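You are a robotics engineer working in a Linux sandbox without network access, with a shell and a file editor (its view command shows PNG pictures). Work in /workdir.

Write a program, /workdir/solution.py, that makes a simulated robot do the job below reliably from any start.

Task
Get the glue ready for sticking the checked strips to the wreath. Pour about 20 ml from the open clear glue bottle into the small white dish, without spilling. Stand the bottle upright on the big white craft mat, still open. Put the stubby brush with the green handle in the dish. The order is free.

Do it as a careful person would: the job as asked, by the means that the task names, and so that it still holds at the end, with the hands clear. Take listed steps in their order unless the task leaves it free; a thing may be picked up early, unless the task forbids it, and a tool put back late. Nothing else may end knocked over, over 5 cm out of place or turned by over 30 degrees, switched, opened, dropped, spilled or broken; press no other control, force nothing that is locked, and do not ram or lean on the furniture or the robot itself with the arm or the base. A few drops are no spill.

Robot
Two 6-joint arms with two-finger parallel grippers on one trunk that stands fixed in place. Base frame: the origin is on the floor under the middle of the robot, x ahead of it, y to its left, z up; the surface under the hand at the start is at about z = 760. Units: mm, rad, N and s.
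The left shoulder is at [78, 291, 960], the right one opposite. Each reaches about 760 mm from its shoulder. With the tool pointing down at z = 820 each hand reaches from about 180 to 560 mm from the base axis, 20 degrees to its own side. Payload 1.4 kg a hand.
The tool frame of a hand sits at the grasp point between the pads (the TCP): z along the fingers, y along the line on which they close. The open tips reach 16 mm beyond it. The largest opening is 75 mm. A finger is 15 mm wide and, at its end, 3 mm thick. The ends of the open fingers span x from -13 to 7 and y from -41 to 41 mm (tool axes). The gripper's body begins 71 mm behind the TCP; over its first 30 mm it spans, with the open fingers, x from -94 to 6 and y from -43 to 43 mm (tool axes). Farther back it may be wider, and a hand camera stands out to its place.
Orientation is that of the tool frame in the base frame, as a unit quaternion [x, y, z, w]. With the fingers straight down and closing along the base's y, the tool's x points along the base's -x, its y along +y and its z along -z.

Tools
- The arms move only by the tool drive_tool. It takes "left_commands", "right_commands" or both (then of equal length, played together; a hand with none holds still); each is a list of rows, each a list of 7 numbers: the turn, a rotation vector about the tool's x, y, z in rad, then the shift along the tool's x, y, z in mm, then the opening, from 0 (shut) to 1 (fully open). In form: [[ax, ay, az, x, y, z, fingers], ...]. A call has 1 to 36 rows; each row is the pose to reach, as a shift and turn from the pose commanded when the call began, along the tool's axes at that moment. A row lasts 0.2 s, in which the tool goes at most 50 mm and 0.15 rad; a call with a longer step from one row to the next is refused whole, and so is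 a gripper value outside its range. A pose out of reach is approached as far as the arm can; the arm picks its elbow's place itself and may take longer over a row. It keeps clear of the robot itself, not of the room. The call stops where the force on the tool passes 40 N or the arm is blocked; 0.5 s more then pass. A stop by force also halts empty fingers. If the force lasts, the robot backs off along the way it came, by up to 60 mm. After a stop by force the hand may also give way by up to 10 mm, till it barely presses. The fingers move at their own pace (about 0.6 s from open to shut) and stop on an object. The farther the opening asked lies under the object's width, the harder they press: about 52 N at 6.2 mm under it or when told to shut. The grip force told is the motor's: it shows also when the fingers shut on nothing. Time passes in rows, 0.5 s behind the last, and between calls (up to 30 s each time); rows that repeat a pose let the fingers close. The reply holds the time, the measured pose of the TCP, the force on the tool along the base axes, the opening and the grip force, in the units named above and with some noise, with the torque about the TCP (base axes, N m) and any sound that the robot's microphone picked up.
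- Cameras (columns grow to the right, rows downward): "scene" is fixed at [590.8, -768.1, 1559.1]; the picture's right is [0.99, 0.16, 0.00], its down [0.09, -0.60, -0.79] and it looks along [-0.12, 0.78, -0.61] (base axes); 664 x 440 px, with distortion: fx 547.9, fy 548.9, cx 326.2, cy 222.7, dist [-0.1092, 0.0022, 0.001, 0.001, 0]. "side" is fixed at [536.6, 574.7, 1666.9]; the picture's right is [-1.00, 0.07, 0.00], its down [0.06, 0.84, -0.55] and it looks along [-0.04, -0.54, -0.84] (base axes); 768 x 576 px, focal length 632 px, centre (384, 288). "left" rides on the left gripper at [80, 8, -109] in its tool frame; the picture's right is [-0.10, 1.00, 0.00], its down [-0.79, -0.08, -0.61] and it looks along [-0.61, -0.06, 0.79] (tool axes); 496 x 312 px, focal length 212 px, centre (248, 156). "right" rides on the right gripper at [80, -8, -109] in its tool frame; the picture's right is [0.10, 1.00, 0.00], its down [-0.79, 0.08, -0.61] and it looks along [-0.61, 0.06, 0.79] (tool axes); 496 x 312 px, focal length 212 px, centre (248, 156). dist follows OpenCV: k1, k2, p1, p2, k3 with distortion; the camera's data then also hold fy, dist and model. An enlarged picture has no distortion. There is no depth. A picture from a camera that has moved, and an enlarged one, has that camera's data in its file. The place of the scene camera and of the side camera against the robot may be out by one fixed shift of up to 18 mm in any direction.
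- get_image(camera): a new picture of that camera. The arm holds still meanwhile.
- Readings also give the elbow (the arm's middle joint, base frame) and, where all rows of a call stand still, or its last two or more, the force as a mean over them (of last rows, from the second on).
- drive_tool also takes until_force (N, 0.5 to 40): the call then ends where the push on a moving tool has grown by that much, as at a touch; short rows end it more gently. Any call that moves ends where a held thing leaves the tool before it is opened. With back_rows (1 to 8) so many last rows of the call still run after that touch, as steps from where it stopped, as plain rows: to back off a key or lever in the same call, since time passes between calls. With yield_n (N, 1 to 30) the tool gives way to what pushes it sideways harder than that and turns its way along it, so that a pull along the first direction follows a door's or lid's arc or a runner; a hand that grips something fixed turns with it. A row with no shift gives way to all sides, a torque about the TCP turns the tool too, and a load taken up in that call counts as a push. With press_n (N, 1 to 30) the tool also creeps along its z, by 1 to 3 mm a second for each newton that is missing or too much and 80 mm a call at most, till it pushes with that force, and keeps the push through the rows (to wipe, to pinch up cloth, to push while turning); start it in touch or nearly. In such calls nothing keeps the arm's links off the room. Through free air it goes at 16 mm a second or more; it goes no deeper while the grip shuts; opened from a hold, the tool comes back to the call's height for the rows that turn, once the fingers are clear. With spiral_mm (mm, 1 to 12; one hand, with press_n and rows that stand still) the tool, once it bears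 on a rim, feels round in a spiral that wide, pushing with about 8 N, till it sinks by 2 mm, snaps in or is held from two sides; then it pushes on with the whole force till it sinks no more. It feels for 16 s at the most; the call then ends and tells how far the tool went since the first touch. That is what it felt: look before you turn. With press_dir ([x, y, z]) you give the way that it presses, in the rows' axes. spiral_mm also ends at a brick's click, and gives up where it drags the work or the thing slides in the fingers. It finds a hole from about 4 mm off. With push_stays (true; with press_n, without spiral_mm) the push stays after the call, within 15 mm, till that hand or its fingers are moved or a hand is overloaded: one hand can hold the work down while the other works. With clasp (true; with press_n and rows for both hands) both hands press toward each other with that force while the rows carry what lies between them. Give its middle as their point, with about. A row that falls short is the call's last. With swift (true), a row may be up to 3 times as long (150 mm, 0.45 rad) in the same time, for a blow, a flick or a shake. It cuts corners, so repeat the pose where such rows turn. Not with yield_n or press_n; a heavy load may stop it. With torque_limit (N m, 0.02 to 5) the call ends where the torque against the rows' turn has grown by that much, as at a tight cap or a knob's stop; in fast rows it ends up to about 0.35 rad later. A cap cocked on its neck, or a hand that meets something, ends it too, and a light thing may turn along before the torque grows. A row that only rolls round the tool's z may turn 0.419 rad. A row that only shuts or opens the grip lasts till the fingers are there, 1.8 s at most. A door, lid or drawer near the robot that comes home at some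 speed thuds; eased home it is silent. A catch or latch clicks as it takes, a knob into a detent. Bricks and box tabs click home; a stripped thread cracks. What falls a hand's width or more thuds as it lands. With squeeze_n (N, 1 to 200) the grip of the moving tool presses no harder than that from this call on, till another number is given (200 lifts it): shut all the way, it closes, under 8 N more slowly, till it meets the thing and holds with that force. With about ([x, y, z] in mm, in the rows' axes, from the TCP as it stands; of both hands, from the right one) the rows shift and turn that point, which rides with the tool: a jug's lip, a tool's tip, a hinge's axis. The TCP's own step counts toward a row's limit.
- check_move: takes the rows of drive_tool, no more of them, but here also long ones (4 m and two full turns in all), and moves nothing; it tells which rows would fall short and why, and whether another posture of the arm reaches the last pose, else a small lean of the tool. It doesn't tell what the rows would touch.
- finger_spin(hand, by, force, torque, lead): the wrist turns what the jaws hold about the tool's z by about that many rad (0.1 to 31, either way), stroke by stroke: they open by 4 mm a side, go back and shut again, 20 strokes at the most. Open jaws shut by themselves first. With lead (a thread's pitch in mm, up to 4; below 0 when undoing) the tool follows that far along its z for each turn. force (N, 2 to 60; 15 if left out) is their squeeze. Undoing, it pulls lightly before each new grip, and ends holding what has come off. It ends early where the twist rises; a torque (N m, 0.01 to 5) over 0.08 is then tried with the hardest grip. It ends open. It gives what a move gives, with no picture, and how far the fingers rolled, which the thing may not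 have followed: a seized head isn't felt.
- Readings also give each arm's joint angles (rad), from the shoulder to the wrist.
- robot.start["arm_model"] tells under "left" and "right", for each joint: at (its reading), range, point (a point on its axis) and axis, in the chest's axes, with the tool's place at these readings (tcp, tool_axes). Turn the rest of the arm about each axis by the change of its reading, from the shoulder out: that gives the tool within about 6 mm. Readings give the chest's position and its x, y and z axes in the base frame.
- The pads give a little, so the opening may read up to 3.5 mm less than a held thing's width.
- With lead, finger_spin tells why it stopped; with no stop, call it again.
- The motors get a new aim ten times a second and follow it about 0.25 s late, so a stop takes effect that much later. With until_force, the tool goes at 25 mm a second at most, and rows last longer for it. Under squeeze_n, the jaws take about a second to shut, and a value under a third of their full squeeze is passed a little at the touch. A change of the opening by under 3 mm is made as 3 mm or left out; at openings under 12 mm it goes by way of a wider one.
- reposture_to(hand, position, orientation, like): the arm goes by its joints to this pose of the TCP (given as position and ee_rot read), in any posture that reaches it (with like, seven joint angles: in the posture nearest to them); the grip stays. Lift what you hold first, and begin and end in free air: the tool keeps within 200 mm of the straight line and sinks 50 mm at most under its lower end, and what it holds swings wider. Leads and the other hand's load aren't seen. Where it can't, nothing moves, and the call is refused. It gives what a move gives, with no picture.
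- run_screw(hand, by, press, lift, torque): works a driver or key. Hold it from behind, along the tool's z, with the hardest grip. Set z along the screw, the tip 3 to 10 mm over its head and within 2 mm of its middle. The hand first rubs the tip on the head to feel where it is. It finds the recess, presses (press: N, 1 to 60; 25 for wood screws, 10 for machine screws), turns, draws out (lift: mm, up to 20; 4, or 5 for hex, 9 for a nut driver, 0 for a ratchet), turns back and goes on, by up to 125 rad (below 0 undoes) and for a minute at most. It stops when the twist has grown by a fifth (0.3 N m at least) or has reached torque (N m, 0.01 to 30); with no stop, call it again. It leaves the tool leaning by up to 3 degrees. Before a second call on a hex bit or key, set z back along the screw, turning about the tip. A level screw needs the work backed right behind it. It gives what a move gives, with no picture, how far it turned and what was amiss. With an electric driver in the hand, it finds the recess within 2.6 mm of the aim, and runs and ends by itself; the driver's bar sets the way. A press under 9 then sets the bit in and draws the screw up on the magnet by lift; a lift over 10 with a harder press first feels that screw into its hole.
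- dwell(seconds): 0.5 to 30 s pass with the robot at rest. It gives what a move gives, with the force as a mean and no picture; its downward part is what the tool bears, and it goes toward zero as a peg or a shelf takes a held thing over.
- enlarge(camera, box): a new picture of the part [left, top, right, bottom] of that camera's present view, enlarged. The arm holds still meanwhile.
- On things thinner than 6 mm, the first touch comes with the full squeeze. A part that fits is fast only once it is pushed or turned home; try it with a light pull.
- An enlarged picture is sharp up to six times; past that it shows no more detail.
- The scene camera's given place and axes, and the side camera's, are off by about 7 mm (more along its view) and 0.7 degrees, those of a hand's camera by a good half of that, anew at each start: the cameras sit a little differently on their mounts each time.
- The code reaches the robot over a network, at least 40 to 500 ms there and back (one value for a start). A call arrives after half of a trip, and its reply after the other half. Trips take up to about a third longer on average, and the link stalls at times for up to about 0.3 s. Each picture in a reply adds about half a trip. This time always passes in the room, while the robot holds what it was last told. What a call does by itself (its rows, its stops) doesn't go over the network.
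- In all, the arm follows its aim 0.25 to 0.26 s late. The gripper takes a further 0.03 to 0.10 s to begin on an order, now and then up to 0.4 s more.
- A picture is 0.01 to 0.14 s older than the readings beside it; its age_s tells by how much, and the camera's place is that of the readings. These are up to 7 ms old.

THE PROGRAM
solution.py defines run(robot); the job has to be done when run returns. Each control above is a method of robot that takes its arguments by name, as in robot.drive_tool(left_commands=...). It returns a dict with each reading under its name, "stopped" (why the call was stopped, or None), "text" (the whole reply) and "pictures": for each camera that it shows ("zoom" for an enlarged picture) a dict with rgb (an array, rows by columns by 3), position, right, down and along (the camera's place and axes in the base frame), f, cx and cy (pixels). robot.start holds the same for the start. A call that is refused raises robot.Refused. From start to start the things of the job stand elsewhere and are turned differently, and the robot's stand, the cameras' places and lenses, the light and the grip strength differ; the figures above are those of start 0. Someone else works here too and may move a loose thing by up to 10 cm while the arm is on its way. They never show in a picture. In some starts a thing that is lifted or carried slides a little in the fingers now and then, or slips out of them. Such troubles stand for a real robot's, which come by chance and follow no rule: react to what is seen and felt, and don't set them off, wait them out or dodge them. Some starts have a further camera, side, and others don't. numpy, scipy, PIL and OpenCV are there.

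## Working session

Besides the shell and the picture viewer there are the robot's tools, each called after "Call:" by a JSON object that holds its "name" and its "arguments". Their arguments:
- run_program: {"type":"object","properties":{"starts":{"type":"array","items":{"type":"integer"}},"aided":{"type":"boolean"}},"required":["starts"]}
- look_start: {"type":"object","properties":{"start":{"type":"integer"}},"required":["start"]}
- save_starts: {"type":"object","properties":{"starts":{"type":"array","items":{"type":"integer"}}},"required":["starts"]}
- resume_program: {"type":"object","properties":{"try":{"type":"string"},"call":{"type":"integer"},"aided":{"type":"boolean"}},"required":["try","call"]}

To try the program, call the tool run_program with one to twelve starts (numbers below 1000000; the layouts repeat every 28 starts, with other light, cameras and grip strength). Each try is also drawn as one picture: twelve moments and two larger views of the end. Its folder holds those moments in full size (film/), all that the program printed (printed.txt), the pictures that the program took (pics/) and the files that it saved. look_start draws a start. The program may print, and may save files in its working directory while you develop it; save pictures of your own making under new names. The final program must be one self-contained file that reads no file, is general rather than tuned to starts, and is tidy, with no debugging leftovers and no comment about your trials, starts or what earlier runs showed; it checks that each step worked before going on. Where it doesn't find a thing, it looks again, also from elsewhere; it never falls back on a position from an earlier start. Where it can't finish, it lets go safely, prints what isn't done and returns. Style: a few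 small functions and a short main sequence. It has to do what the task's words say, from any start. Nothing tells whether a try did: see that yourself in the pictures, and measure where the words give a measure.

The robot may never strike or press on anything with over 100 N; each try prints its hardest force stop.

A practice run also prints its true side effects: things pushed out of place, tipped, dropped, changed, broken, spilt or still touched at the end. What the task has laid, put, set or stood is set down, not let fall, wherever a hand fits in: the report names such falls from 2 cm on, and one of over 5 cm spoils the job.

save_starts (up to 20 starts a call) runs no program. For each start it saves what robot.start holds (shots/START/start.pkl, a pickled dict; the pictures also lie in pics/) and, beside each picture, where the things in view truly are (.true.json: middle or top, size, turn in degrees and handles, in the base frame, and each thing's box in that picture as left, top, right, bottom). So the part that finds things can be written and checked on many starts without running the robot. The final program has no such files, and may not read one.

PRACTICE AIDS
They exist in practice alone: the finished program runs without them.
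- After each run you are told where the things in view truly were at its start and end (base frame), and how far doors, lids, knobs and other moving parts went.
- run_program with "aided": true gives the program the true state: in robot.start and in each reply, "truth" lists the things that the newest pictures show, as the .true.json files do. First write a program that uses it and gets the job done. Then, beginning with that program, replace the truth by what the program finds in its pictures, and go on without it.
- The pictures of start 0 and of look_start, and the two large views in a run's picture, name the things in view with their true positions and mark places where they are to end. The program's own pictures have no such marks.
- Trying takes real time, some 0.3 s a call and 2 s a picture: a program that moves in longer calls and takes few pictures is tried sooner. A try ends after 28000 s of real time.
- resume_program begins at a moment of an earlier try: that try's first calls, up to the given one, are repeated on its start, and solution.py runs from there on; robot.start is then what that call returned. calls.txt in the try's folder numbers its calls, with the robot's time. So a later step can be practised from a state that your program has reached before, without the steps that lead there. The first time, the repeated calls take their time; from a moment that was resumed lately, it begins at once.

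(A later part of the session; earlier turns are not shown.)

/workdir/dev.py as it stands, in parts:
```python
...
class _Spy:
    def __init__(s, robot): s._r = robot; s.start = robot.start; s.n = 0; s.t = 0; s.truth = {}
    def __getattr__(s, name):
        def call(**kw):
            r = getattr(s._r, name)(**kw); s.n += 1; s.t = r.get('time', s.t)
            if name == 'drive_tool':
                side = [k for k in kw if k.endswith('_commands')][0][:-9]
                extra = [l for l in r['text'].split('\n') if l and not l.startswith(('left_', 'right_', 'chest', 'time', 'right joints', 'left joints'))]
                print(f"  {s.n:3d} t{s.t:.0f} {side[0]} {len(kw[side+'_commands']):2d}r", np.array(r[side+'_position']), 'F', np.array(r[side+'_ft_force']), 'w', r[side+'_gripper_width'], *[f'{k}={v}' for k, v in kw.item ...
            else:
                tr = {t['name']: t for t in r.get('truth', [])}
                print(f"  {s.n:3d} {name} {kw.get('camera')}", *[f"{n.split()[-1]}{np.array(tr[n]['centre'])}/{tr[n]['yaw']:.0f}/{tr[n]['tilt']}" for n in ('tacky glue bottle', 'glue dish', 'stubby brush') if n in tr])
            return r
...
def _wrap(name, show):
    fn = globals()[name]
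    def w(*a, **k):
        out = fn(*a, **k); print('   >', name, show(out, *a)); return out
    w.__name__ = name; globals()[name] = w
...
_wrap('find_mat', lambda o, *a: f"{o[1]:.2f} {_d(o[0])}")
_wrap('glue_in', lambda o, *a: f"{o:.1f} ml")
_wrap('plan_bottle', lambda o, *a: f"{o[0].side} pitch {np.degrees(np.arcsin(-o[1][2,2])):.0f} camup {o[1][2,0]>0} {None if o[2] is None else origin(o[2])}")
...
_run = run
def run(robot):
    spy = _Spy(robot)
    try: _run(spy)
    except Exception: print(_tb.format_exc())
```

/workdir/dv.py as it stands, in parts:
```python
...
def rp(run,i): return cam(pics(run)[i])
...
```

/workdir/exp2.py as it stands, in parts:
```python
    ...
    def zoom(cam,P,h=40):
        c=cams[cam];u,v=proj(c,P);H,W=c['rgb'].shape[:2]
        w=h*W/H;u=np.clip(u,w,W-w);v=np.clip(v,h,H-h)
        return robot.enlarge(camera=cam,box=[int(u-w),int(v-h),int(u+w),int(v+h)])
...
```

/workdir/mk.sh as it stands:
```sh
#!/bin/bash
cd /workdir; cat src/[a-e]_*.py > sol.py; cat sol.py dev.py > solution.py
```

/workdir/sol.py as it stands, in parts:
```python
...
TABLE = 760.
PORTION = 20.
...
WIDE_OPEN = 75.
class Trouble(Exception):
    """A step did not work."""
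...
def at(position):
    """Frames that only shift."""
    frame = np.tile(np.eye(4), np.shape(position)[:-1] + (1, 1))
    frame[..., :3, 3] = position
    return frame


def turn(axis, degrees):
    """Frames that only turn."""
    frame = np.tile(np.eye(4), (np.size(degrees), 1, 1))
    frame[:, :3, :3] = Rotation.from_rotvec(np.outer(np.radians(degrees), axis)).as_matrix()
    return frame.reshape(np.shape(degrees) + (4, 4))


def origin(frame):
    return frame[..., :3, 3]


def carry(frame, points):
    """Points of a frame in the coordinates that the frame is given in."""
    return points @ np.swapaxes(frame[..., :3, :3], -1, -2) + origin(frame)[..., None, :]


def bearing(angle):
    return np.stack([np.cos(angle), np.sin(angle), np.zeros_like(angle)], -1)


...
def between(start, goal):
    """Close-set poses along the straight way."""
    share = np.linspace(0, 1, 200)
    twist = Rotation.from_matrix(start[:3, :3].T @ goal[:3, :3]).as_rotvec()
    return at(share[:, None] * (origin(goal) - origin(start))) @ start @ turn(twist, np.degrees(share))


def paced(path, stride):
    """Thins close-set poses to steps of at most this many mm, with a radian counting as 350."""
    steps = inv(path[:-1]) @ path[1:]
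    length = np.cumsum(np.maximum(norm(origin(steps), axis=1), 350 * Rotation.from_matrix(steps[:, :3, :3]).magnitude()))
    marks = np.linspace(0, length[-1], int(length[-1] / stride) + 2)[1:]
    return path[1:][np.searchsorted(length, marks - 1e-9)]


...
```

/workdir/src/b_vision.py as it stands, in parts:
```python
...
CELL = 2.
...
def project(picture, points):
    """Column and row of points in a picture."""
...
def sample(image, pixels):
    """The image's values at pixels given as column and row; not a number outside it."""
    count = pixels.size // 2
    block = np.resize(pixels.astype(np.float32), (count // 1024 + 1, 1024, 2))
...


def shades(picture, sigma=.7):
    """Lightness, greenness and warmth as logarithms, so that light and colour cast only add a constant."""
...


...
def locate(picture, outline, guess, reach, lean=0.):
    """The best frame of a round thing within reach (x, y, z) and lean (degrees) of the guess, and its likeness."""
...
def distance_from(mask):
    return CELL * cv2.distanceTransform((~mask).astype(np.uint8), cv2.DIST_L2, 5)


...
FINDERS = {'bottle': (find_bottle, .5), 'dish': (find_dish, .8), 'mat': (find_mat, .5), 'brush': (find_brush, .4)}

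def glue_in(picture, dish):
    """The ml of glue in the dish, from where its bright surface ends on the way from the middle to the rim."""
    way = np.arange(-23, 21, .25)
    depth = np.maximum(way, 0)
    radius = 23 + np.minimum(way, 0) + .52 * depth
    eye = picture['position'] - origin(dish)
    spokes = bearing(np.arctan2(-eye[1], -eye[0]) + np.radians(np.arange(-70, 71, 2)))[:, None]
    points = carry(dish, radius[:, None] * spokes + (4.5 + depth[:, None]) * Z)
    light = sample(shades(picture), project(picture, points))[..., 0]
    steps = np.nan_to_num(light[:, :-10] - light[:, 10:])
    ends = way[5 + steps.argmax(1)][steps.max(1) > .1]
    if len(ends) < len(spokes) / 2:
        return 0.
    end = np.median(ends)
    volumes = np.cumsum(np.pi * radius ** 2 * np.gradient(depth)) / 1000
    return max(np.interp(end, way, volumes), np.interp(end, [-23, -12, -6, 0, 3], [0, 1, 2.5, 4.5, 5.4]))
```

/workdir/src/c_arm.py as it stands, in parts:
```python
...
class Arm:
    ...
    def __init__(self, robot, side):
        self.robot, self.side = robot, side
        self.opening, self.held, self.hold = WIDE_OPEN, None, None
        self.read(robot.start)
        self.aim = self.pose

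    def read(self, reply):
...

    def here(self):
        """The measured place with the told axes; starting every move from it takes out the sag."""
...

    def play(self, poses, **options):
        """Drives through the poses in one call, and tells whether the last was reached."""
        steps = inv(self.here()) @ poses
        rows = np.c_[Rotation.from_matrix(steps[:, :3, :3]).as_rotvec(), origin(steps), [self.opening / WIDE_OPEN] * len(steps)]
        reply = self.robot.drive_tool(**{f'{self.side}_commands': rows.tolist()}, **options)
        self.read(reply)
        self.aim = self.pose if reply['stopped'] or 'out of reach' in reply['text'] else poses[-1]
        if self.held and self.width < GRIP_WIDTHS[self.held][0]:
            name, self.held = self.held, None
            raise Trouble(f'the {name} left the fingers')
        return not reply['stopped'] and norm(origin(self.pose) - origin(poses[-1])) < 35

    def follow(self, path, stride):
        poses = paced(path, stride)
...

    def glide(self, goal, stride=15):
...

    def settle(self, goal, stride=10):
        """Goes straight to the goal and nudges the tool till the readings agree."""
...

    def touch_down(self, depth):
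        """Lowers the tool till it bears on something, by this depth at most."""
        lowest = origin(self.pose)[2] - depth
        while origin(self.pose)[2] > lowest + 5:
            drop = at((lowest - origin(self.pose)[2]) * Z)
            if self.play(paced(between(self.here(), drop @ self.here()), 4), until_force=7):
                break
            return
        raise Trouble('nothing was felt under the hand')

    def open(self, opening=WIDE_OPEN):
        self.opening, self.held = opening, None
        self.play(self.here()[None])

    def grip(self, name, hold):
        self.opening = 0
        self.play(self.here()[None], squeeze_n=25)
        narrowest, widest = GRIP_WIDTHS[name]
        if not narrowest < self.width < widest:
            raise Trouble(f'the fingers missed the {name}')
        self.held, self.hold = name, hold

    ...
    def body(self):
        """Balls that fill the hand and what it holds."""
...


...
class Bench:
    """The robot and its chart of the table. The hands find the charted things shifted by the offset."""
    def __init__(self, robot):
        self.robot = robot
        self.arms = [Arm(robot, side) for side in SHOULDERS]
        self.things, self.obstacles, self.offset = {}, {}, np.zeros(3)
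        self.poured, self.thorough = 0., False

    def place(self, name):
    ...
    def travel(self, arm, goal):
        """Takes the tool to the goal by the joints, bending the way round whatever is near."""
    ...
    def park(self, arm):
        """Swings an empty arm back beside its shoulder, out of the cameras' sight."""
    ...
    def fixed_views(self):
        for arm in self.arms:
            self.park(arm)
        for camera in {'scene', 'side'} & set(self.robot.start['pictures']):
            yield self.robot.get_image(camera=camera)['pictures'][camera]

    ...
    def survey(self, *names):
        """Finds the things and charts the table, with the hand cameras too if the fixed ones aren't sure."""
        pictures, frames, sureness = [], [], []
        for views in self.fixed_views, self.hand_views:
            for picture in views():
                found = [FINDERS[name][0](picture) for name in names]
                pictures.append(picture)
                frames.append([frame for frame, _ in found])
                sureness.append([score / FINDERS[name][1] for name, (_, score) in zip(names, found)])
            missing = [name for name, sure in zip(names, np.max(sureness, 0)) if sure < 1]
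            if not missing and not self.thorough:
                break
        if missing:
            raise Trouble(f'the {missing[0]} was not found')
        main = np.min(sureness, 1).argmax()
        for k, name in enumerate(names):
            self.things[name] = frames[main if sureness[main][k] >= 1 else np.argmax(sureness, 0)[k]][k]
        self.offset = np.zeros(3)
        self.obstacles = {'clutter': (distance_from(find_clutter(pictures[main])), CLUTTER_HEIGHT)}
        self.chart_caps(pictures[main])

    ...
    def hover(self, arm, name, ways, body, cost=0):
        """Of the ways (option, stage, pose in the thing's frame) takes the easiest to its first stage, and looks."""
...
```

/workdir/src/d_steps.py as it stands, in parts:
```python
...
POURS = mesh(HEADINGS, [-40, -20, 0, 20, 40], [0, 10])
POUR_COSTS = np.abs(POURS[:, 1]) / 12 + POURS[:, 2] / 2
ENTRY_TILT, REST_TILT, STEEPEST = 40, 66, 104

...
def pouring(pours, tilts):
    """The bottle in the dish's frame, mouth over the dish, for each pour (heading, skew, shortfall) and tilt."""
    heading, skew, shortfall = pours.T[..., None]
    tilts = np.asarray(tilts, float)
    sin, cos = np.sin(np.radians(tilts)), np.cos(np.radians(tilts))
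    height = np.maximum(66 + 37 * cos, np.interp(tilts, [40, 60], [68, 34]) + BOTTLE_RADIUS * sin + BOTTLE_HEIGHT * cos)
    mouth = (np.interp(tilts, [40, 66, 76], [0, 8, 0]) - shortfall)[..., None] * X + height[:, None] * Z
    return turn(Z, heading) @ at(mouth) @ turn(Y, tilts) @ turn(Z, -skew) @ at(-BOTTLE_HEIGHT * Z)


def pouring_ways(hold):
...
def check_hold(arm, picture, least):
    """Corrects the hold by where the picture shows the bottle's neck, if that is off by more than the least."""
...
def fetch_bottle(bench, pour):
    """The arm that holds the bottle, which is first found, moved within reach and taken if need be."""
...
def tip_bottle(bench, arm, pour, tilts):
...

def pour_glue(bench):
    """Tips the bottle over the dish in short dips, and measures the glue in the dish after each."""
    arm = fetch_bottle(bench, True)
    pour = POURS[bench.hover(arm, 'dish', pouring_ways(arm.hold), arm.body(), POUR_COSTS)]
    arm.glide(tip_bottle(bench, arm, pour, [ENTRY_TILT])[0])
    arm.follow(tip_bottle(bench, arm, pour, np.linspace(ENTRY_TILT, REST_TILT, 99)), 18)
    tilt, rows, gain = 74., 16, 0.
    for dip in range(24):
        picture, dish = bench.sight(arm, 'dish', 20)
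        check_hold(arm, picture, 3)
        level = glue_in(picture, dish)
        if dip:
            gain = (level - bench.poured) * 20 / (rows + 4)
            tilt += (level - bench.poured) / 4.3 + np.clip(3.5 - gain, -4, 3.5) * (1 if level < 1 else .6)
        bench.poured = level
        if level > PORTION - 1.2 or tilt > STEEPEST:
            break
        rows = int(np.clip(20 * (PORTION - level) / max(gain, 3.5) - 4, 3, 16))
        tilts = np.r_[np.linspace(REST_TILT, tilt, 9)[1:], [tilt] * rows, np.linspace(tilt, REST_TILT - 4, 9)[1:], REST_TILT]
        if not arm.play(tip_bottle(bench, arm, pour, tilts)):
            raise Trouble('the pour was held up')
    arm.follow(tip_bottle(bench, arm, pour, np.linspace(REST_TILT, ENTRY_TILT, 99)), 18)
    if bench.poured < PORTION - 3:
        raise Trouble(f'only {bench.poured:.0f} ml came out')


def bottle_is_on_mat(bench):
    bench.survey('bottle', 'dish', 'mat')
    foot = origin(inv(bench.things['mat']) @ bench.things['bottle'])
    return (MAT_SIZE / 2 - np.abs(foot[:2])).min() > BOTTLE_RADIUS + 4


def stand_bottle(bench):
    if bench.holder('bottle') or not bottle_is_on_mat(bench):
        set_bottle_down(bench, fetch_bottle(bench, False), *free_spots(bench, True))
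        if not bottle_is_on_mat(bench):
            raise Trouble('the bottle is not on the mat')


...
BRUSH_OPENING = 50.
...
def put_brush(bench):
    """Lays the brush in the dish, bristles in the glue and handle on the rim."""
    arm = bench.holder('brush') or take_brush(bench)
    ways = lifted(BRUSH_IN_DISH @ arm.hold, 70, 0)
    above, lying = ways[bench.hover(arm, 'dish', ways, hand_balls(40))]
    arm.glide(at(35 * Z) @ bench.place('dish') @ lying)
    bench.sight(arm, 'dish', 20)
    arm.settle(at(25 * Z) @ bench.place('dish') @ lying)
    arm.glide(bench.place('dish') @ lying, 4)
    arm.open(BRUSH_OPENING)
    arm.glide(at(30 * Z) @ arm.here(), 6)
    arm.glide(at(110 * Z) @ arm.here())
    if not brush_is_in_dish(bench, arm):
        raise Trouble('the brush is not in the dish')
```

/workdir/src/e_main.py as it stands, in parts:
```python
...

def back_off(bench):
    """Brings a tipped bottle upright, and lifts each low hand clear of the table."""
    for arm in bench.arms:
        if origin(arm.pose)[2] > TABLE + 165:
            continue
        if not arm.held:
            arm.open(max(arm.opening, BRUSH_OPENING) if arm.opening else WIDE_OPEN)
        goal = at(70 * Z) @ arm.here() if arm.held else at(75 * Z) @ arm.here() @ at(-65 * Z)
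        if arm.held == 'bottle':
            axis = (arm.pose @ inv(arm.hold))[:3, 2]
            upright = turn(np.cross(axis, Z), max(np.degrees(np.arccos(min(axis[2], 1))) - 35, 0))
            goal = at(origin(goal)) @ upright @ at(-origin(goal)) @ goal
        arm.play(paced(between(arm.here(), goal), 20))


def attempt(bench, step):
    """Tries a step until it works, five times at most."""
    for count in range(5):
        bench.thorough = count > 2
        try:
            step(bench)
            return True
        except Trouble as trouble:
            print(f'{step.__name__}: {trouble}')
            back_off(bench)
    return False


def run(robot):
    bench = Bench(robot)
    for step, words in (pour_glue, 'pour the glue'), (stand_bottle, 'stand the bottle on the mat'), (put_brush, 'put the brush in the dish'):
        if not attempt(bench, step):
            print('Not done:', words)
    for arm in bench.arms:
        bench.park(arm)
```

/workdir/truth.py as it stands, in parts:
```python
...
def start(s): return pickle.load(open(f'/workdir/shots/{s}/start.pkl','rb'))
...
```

View /workdir/v/a.png

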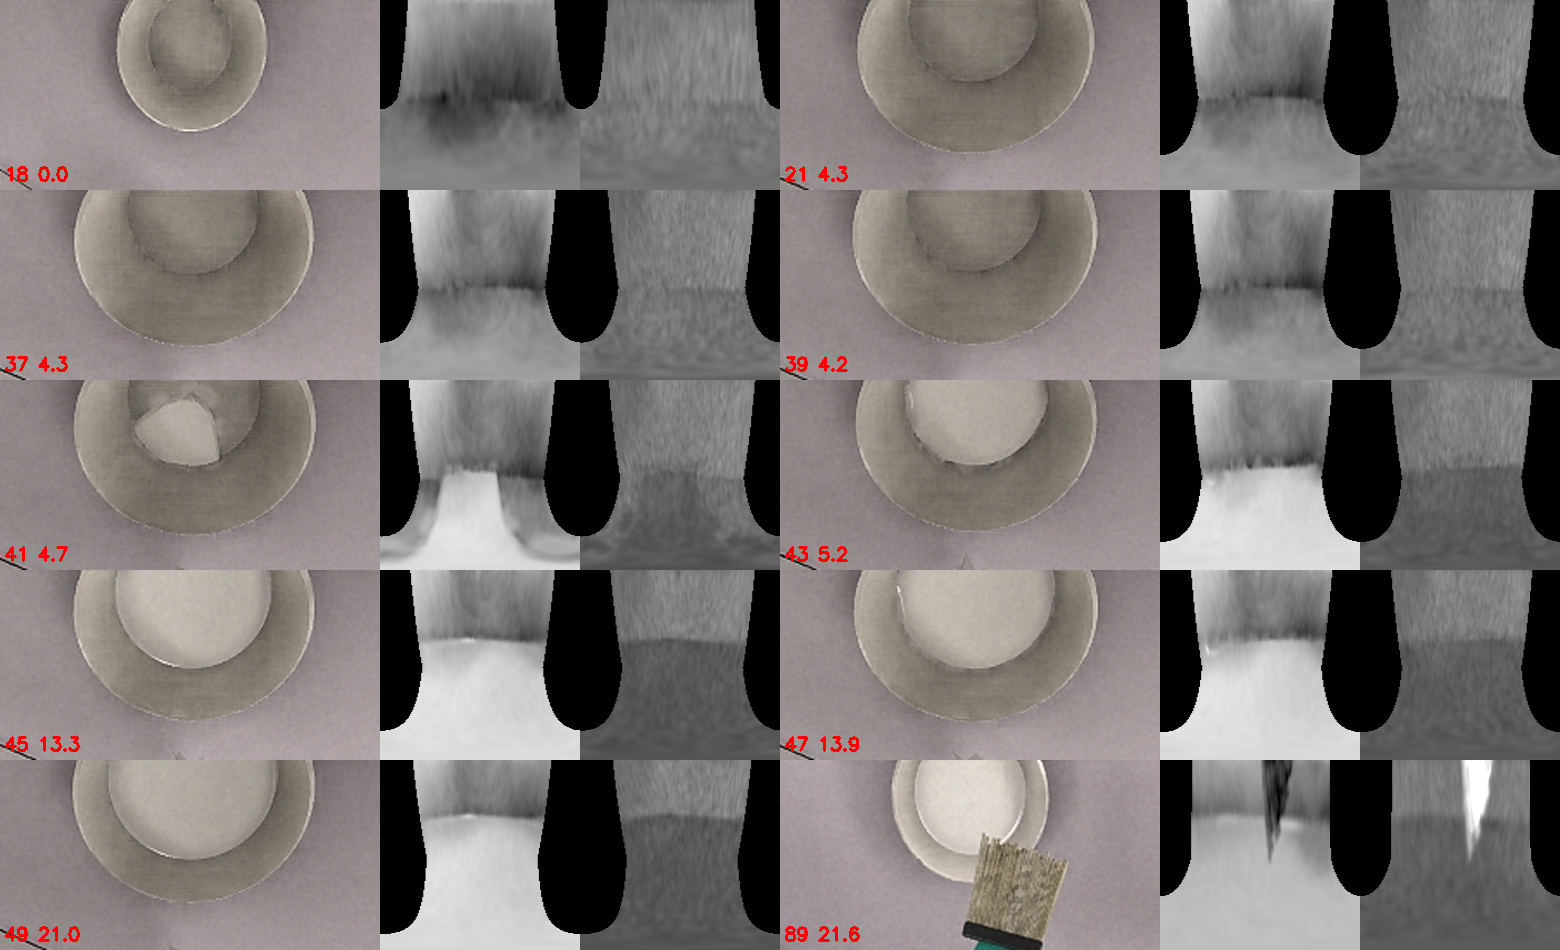

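```bash
cd /workdir && cat > ed.py <<'E'
def sub(f,a,b):
    f='/workdir/src/'+f;s=open(f).read();assert s.count(a)==1,(s.count(a),a);open(f,'w').write(s.replace(a,b))
def redo(f,start,end,new):
    f='/workdir/src/'+f;s=open(f).read();i=s.index(start);j=s.index(end,i+1) if end else len(s);open(f,'w').write(s[:i]+new+s[j:])
E
python3 - <<'E'
from ed import *
redo('b_vision.py','def glue_in',None,'''def gauge(picture, dish):
    """How much whiter the dish's floor is than its wall, and the ml it holds if glue covers that floor."""
    way = np.arange(-20, 22, .25)
    depth = np.maximum(way, 0)
    radius = 23 + np.minimum(way, 0) + .52 * depth
    sight = origin(dish) - picture['position']
    spokes = bearing(np.arctan2(sight[1], sight[0]) + np.radians(np.arange(-80, 81, 2)))[:, None]
    points = carry(dish, radius[:, None] * spokes + (4.5 + depth[:, None]) * Z)
    white = sample(shades(picture), project(picture, points)) @ [1, 0, -3]
    steps = np.nan_to_num(white[:, :-12] - white[:, 12:])
    shore = np.median(way[6 + steps.argmax(1)][np.isfinite(white[:, -1])])
    volumes = 4.5 * 0 + np.cumsum(np.pi * radius ** 2 * np.gradient(depth)) / 1000
    return np.nanmean(white[:, way < -2]) - np.nanmedian(white[:, way > 17]), np.interp(shore, way, volumes)


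''')
sub('b_vision.py','4.5 * 0 + ','')
sub('b_vision.py',"return CELL * cv2.distanceTransform((~mask).astype(np.uint8), cv2.DIST_L2, 5)","return CELL * np.minimum(cv2.distanceTransform((~mask).astype(np.uint8), cv2.DIST_L2, 5), 500)")
sub('c_arm.py',"""        self.aim = self.pose if reply['stopped'] or 'out of reach' in reply['text'] else poses[-1]
""","""        cut_short = 'out of reach' in reply['text'] or reply['stopped'] and 'until_force' not in options
        self.aim = self.pose if cut_short else poses[-1]
""")
redo('c_arm.py','    def touch_down','    def open(','''    def touch_down(self, depth):
        """Lowers the tool, by this depth at most, till it bears on something twice at the same height."""
        lowest, height = at(-depth * Z) @ self.here(), np.inf
        while height - origin(self.pose)[2] > 2.5:
            height = origin(self.pose)[2]
            if self.play(paced(between(self.here(), lowest), 4), until_force=7):
                raise Trouble('nothing was felt under the hand')

''')
sub('c_arm.py',"self.opening, self.held, self.hold = WIDE_OPEN, None, None","self.opening, self.held, self.hold, self.taken_at = WIDE_OPEN, None, None, None")
sub('c_arm.py',"self.held, self.hold = name, hold","self.held, self.hold, self.taken_at = name, hold, self.here()")
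sub('c_arm.py',"self.poured, self.thorough = 0., False","self.poured, self.dry_floor, self.thorough = 0., None, False")
sub('c_arm.py',"in {'scene', 'side'} & set(self.robot.start['pictures']):","in sorted({'scene', 'side'} & set(self.robot.start['pictures'])):")
sub('c_arm.py',"""                sureness.append([score / FINDERS[name][1] for name, (_, score) in zip(names, found)])
""","""                sureness.append([score / FINDERS[name][1] for name, (_, score) in zip(names, found)])
                if min(sureness[-1]) > 1.25 and not self.thorough:
                    break
""")
sub('d_steps.py',"np.maximum(66 + 37 * cos,","np.maximum(68 + 37 * np.maximum(cos, 0),")
sub('d_steps.py',"[0, 8, 0]","[0, 8, 4]")
sub('d_steps.py',"ENTRY_TILT, REST_TILT, STEEPEST = 40, 66, 104","ENTRY_TILT, REST_TILT, FIRST_TILT, STEEPEST = 40, 66, 76, 112\nML_PER_DEGREE = 4.3")
redo('d_steps.py','def pour_glue','def bottle_is_on_mat','''def measure_glue(bench, arm):
    """The ml in the dish: by how much of its floor is white at first, and then by the level."""
    picture, dish = bench.sight(arm, 'dish', 20)
    check_hold(arm, picture, 4)
    whiteness, volume = gauge(picture, dish)
    if bench.dry_floor is None:
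        bench.dry_floor = whiteness
    wet = np.clip((whiteness - bench.dry_floor - .04) / .35, 0, 1)
    return max(volume, 4 * wet) if wet > .6 else 4 * wet


def further_tilt(gain, lacking):
    """Degrees to add for the next dip. A dip gives about a 36th of the square of the ml that lie above the lip."""
    wanted = min(lacking, 1 + lacking / 2, 6)
    return (gain + min(6 * (np.sqrt(wanted) - np.sqrt(gain)), .75 * lacking)) / ML_PER_DEGREE


def pour_glue(bench):
    """Tips the bottle over the dish in short dips, and measures the glue in the dish after each."""
    arm = fetch_bottle(bench, True)
    pour = POURS[bench.hover(arm, 'dish', pouring_ways(arm.hold), arm.body(), POUR_COSTS)]
    arm.glide(tip_bottle(bench, arm, pour, [ENTRY_TILT])[0])
    arm.follow(tip_bottle(bench, arm, pour, np.linspace(ENTRY_TILT, REST_TILT, 99)), 18)
    tilt, bench.poured = FIRST_TILT, measure_glue(bench, arm)
    while bench.poured < PORTION - 1.3 and tilt < STEEPEST:
        dip = np.r_[np.linspace(REST_TILT, tilt, 9)[1:], [tilt] * 15, np.linspace(tilt, REST_TILT - 4, 9)[1:], REST_TILT]
        if not arm.play(tip_bottle(bench, arm, pour, dip)):
            raise Trouble('the pour was held up')
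        gain = max(measure_glue(bench, arm) - bench.poured, 0)
        bench.poured += gain
        tilt += further_tilt(gain, max(PORTION - bench.poured, 0))
    arm.follow(tip_bottle(bench, arm, pour, np.linspace(REST_TILT, ENTRY_TILT, 99)), 18)
    if bench.poured < PORTION - 3:
        raise Trouble(f'only {bench.poured:.0f} ml came out')


''')
sub('d_steps.py',"""    arm.settle(at(25 * Z) @ bench.place('dish') @ lying)
    arm.glide(bench.place('dish') @ lying, 4)
""","""    arm.glide(at(12 * Z) @ bench.place('dish') @ lying, 6)
    arm.settle(at(2 * Z) @ bench.place('dish') @ lying, 4)
""")
redo('e_main.py','def back_off',None,'''def back_off(bench):
    """Lifts each low hand clear of the table, and brings a tipped bottle back up."""
    for arm in bench.arms:
        if not arm.held and not arm.opening:
            arm.open(BRUSH_OPENING if arm.width < 36 else WIDE_OPEN)
        if origin(arm.pose)[2] < TABLE + (130 if arm.held else 165):
            goal = at(70 * Z) @ arm.here() @ at(0 * Z if arm.held else -65 * Z)
            if arm.held == 'bottle':
                axis = (arm.pose @ inv(arm.hold))[:3, 2]
                upright = turn(np.cross(axis, Z), max(np.degrees(np.arccos(min(axis[2], 1))) - ENTRY_TILT, 0))
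                goal = at(origin(goal)) @ upright @ at(-origin(goal)) @ goal
            arm.play(paced(between(arm.here(), goal), 20))


def clear_hands(bench):
    """Puts anything still held back where it was taken from, and parks the arms."""
    for arm in bench.arms:
        if arm.held:
            bench.travel(arm, at(65 * Z) @ arm.taken_at)
            arm.glide(at(25 * Z) @ arm.taken_at, 8)
            arm.touch_down(60)
            arm.open()
            back_off(bench)
        bench.park(arm)


def attempt(bench, step):
    """Tries a step till it works, five times at most."""
    for count in range(5):
        bench.thorough = count > 2
        try:
            back_off(bench)
            step(bench)
            return True
        except (Trouble, bench.robot.Refused) as trouble:
            print(f'{step.__name__}: {trouble}')
    return False


def run(robot):
    bench = Bench(robot)
    for step in pour_glue, stand_bottle, put_brush, clear_hands:
        if not attempt(bench, step):
            print('Not done:', step.__name__.replace('_', ' '))
''')
sub('d_steps.py',"def stand_bottle(bench):\n","def stand_bottle(bench):\n    \"\"\"Stands the bottle on the mat, and checks from outside that all of its foot is on it.\"\"\"\n")
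s=open('dev.py').read()
s=s.replace("_wrap('glue_in', lambda o, *a: f\"{o:.1f} ml\")","_wrap('gauge', lambda o, *a: f'{o[0]:.2f} {o[1]:.1f}')\n_wrap('measure_glue', lambda o, *a: f'{o:.1f} ml')")
s=s.replace("s.n = 0;","s.n = 0; s.Refused = robot.Refused;")
s=s.replace("r['stopped'] or '', *[e[:170] for e in extra]","*[e[:110] for e in extra]")
s=s.replace("""    try: _run(spy)
""","""    def zoom(name, r, half):
        for camn in ('side', 'scene'):
            c = spy.start['pictures'].get(camn); T = {t['name']: t for t in r.get('truth', [])}
            if c is None or name not in T: continue
            u, v = project(c, np.array(T[name]['centre'])); H, W = c['rgb'].shape[:2]; h = half * H / 440; w = h * W / H
            u = np.clip(u, w, W - w); v = np.clip(v, h, H - h)
            spy.enlarge(camera=camn, box=[int(u - w), int(v - h), int(u + w), int(v + h)])
    try:
        zoom('tacky glue bottle', robot.start, 37)
        _run(spy)
        if 'truth' in robot.start:
            r = spy.get_image(camera='scene'); zoom('tacky glue bottle', r, 37); zoom('glue dish', r, 37)
""")
open('dev.py','w').write(s)
E
./mk.sh; python3 - <<'E'
from dv import *
for i in (21,37,39,41,43,45,47,49):
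    c=rp('010',i);F,s=locate(c,dish_outline,at([379,-42,769.]),(20,20,20),4);print(i,np.round(gauge(c,F),2))
E
```

```text
21 [0.05 0.  ]
37 [0.08 0.  ]
39 [0.06 0.  ]
41 [0.4  0.63]
43 [0.47 3.7 ]
45 [ 0.49 12.74]
47 [ 0.48 13.85]
49 [ 0.47 20.35]
```

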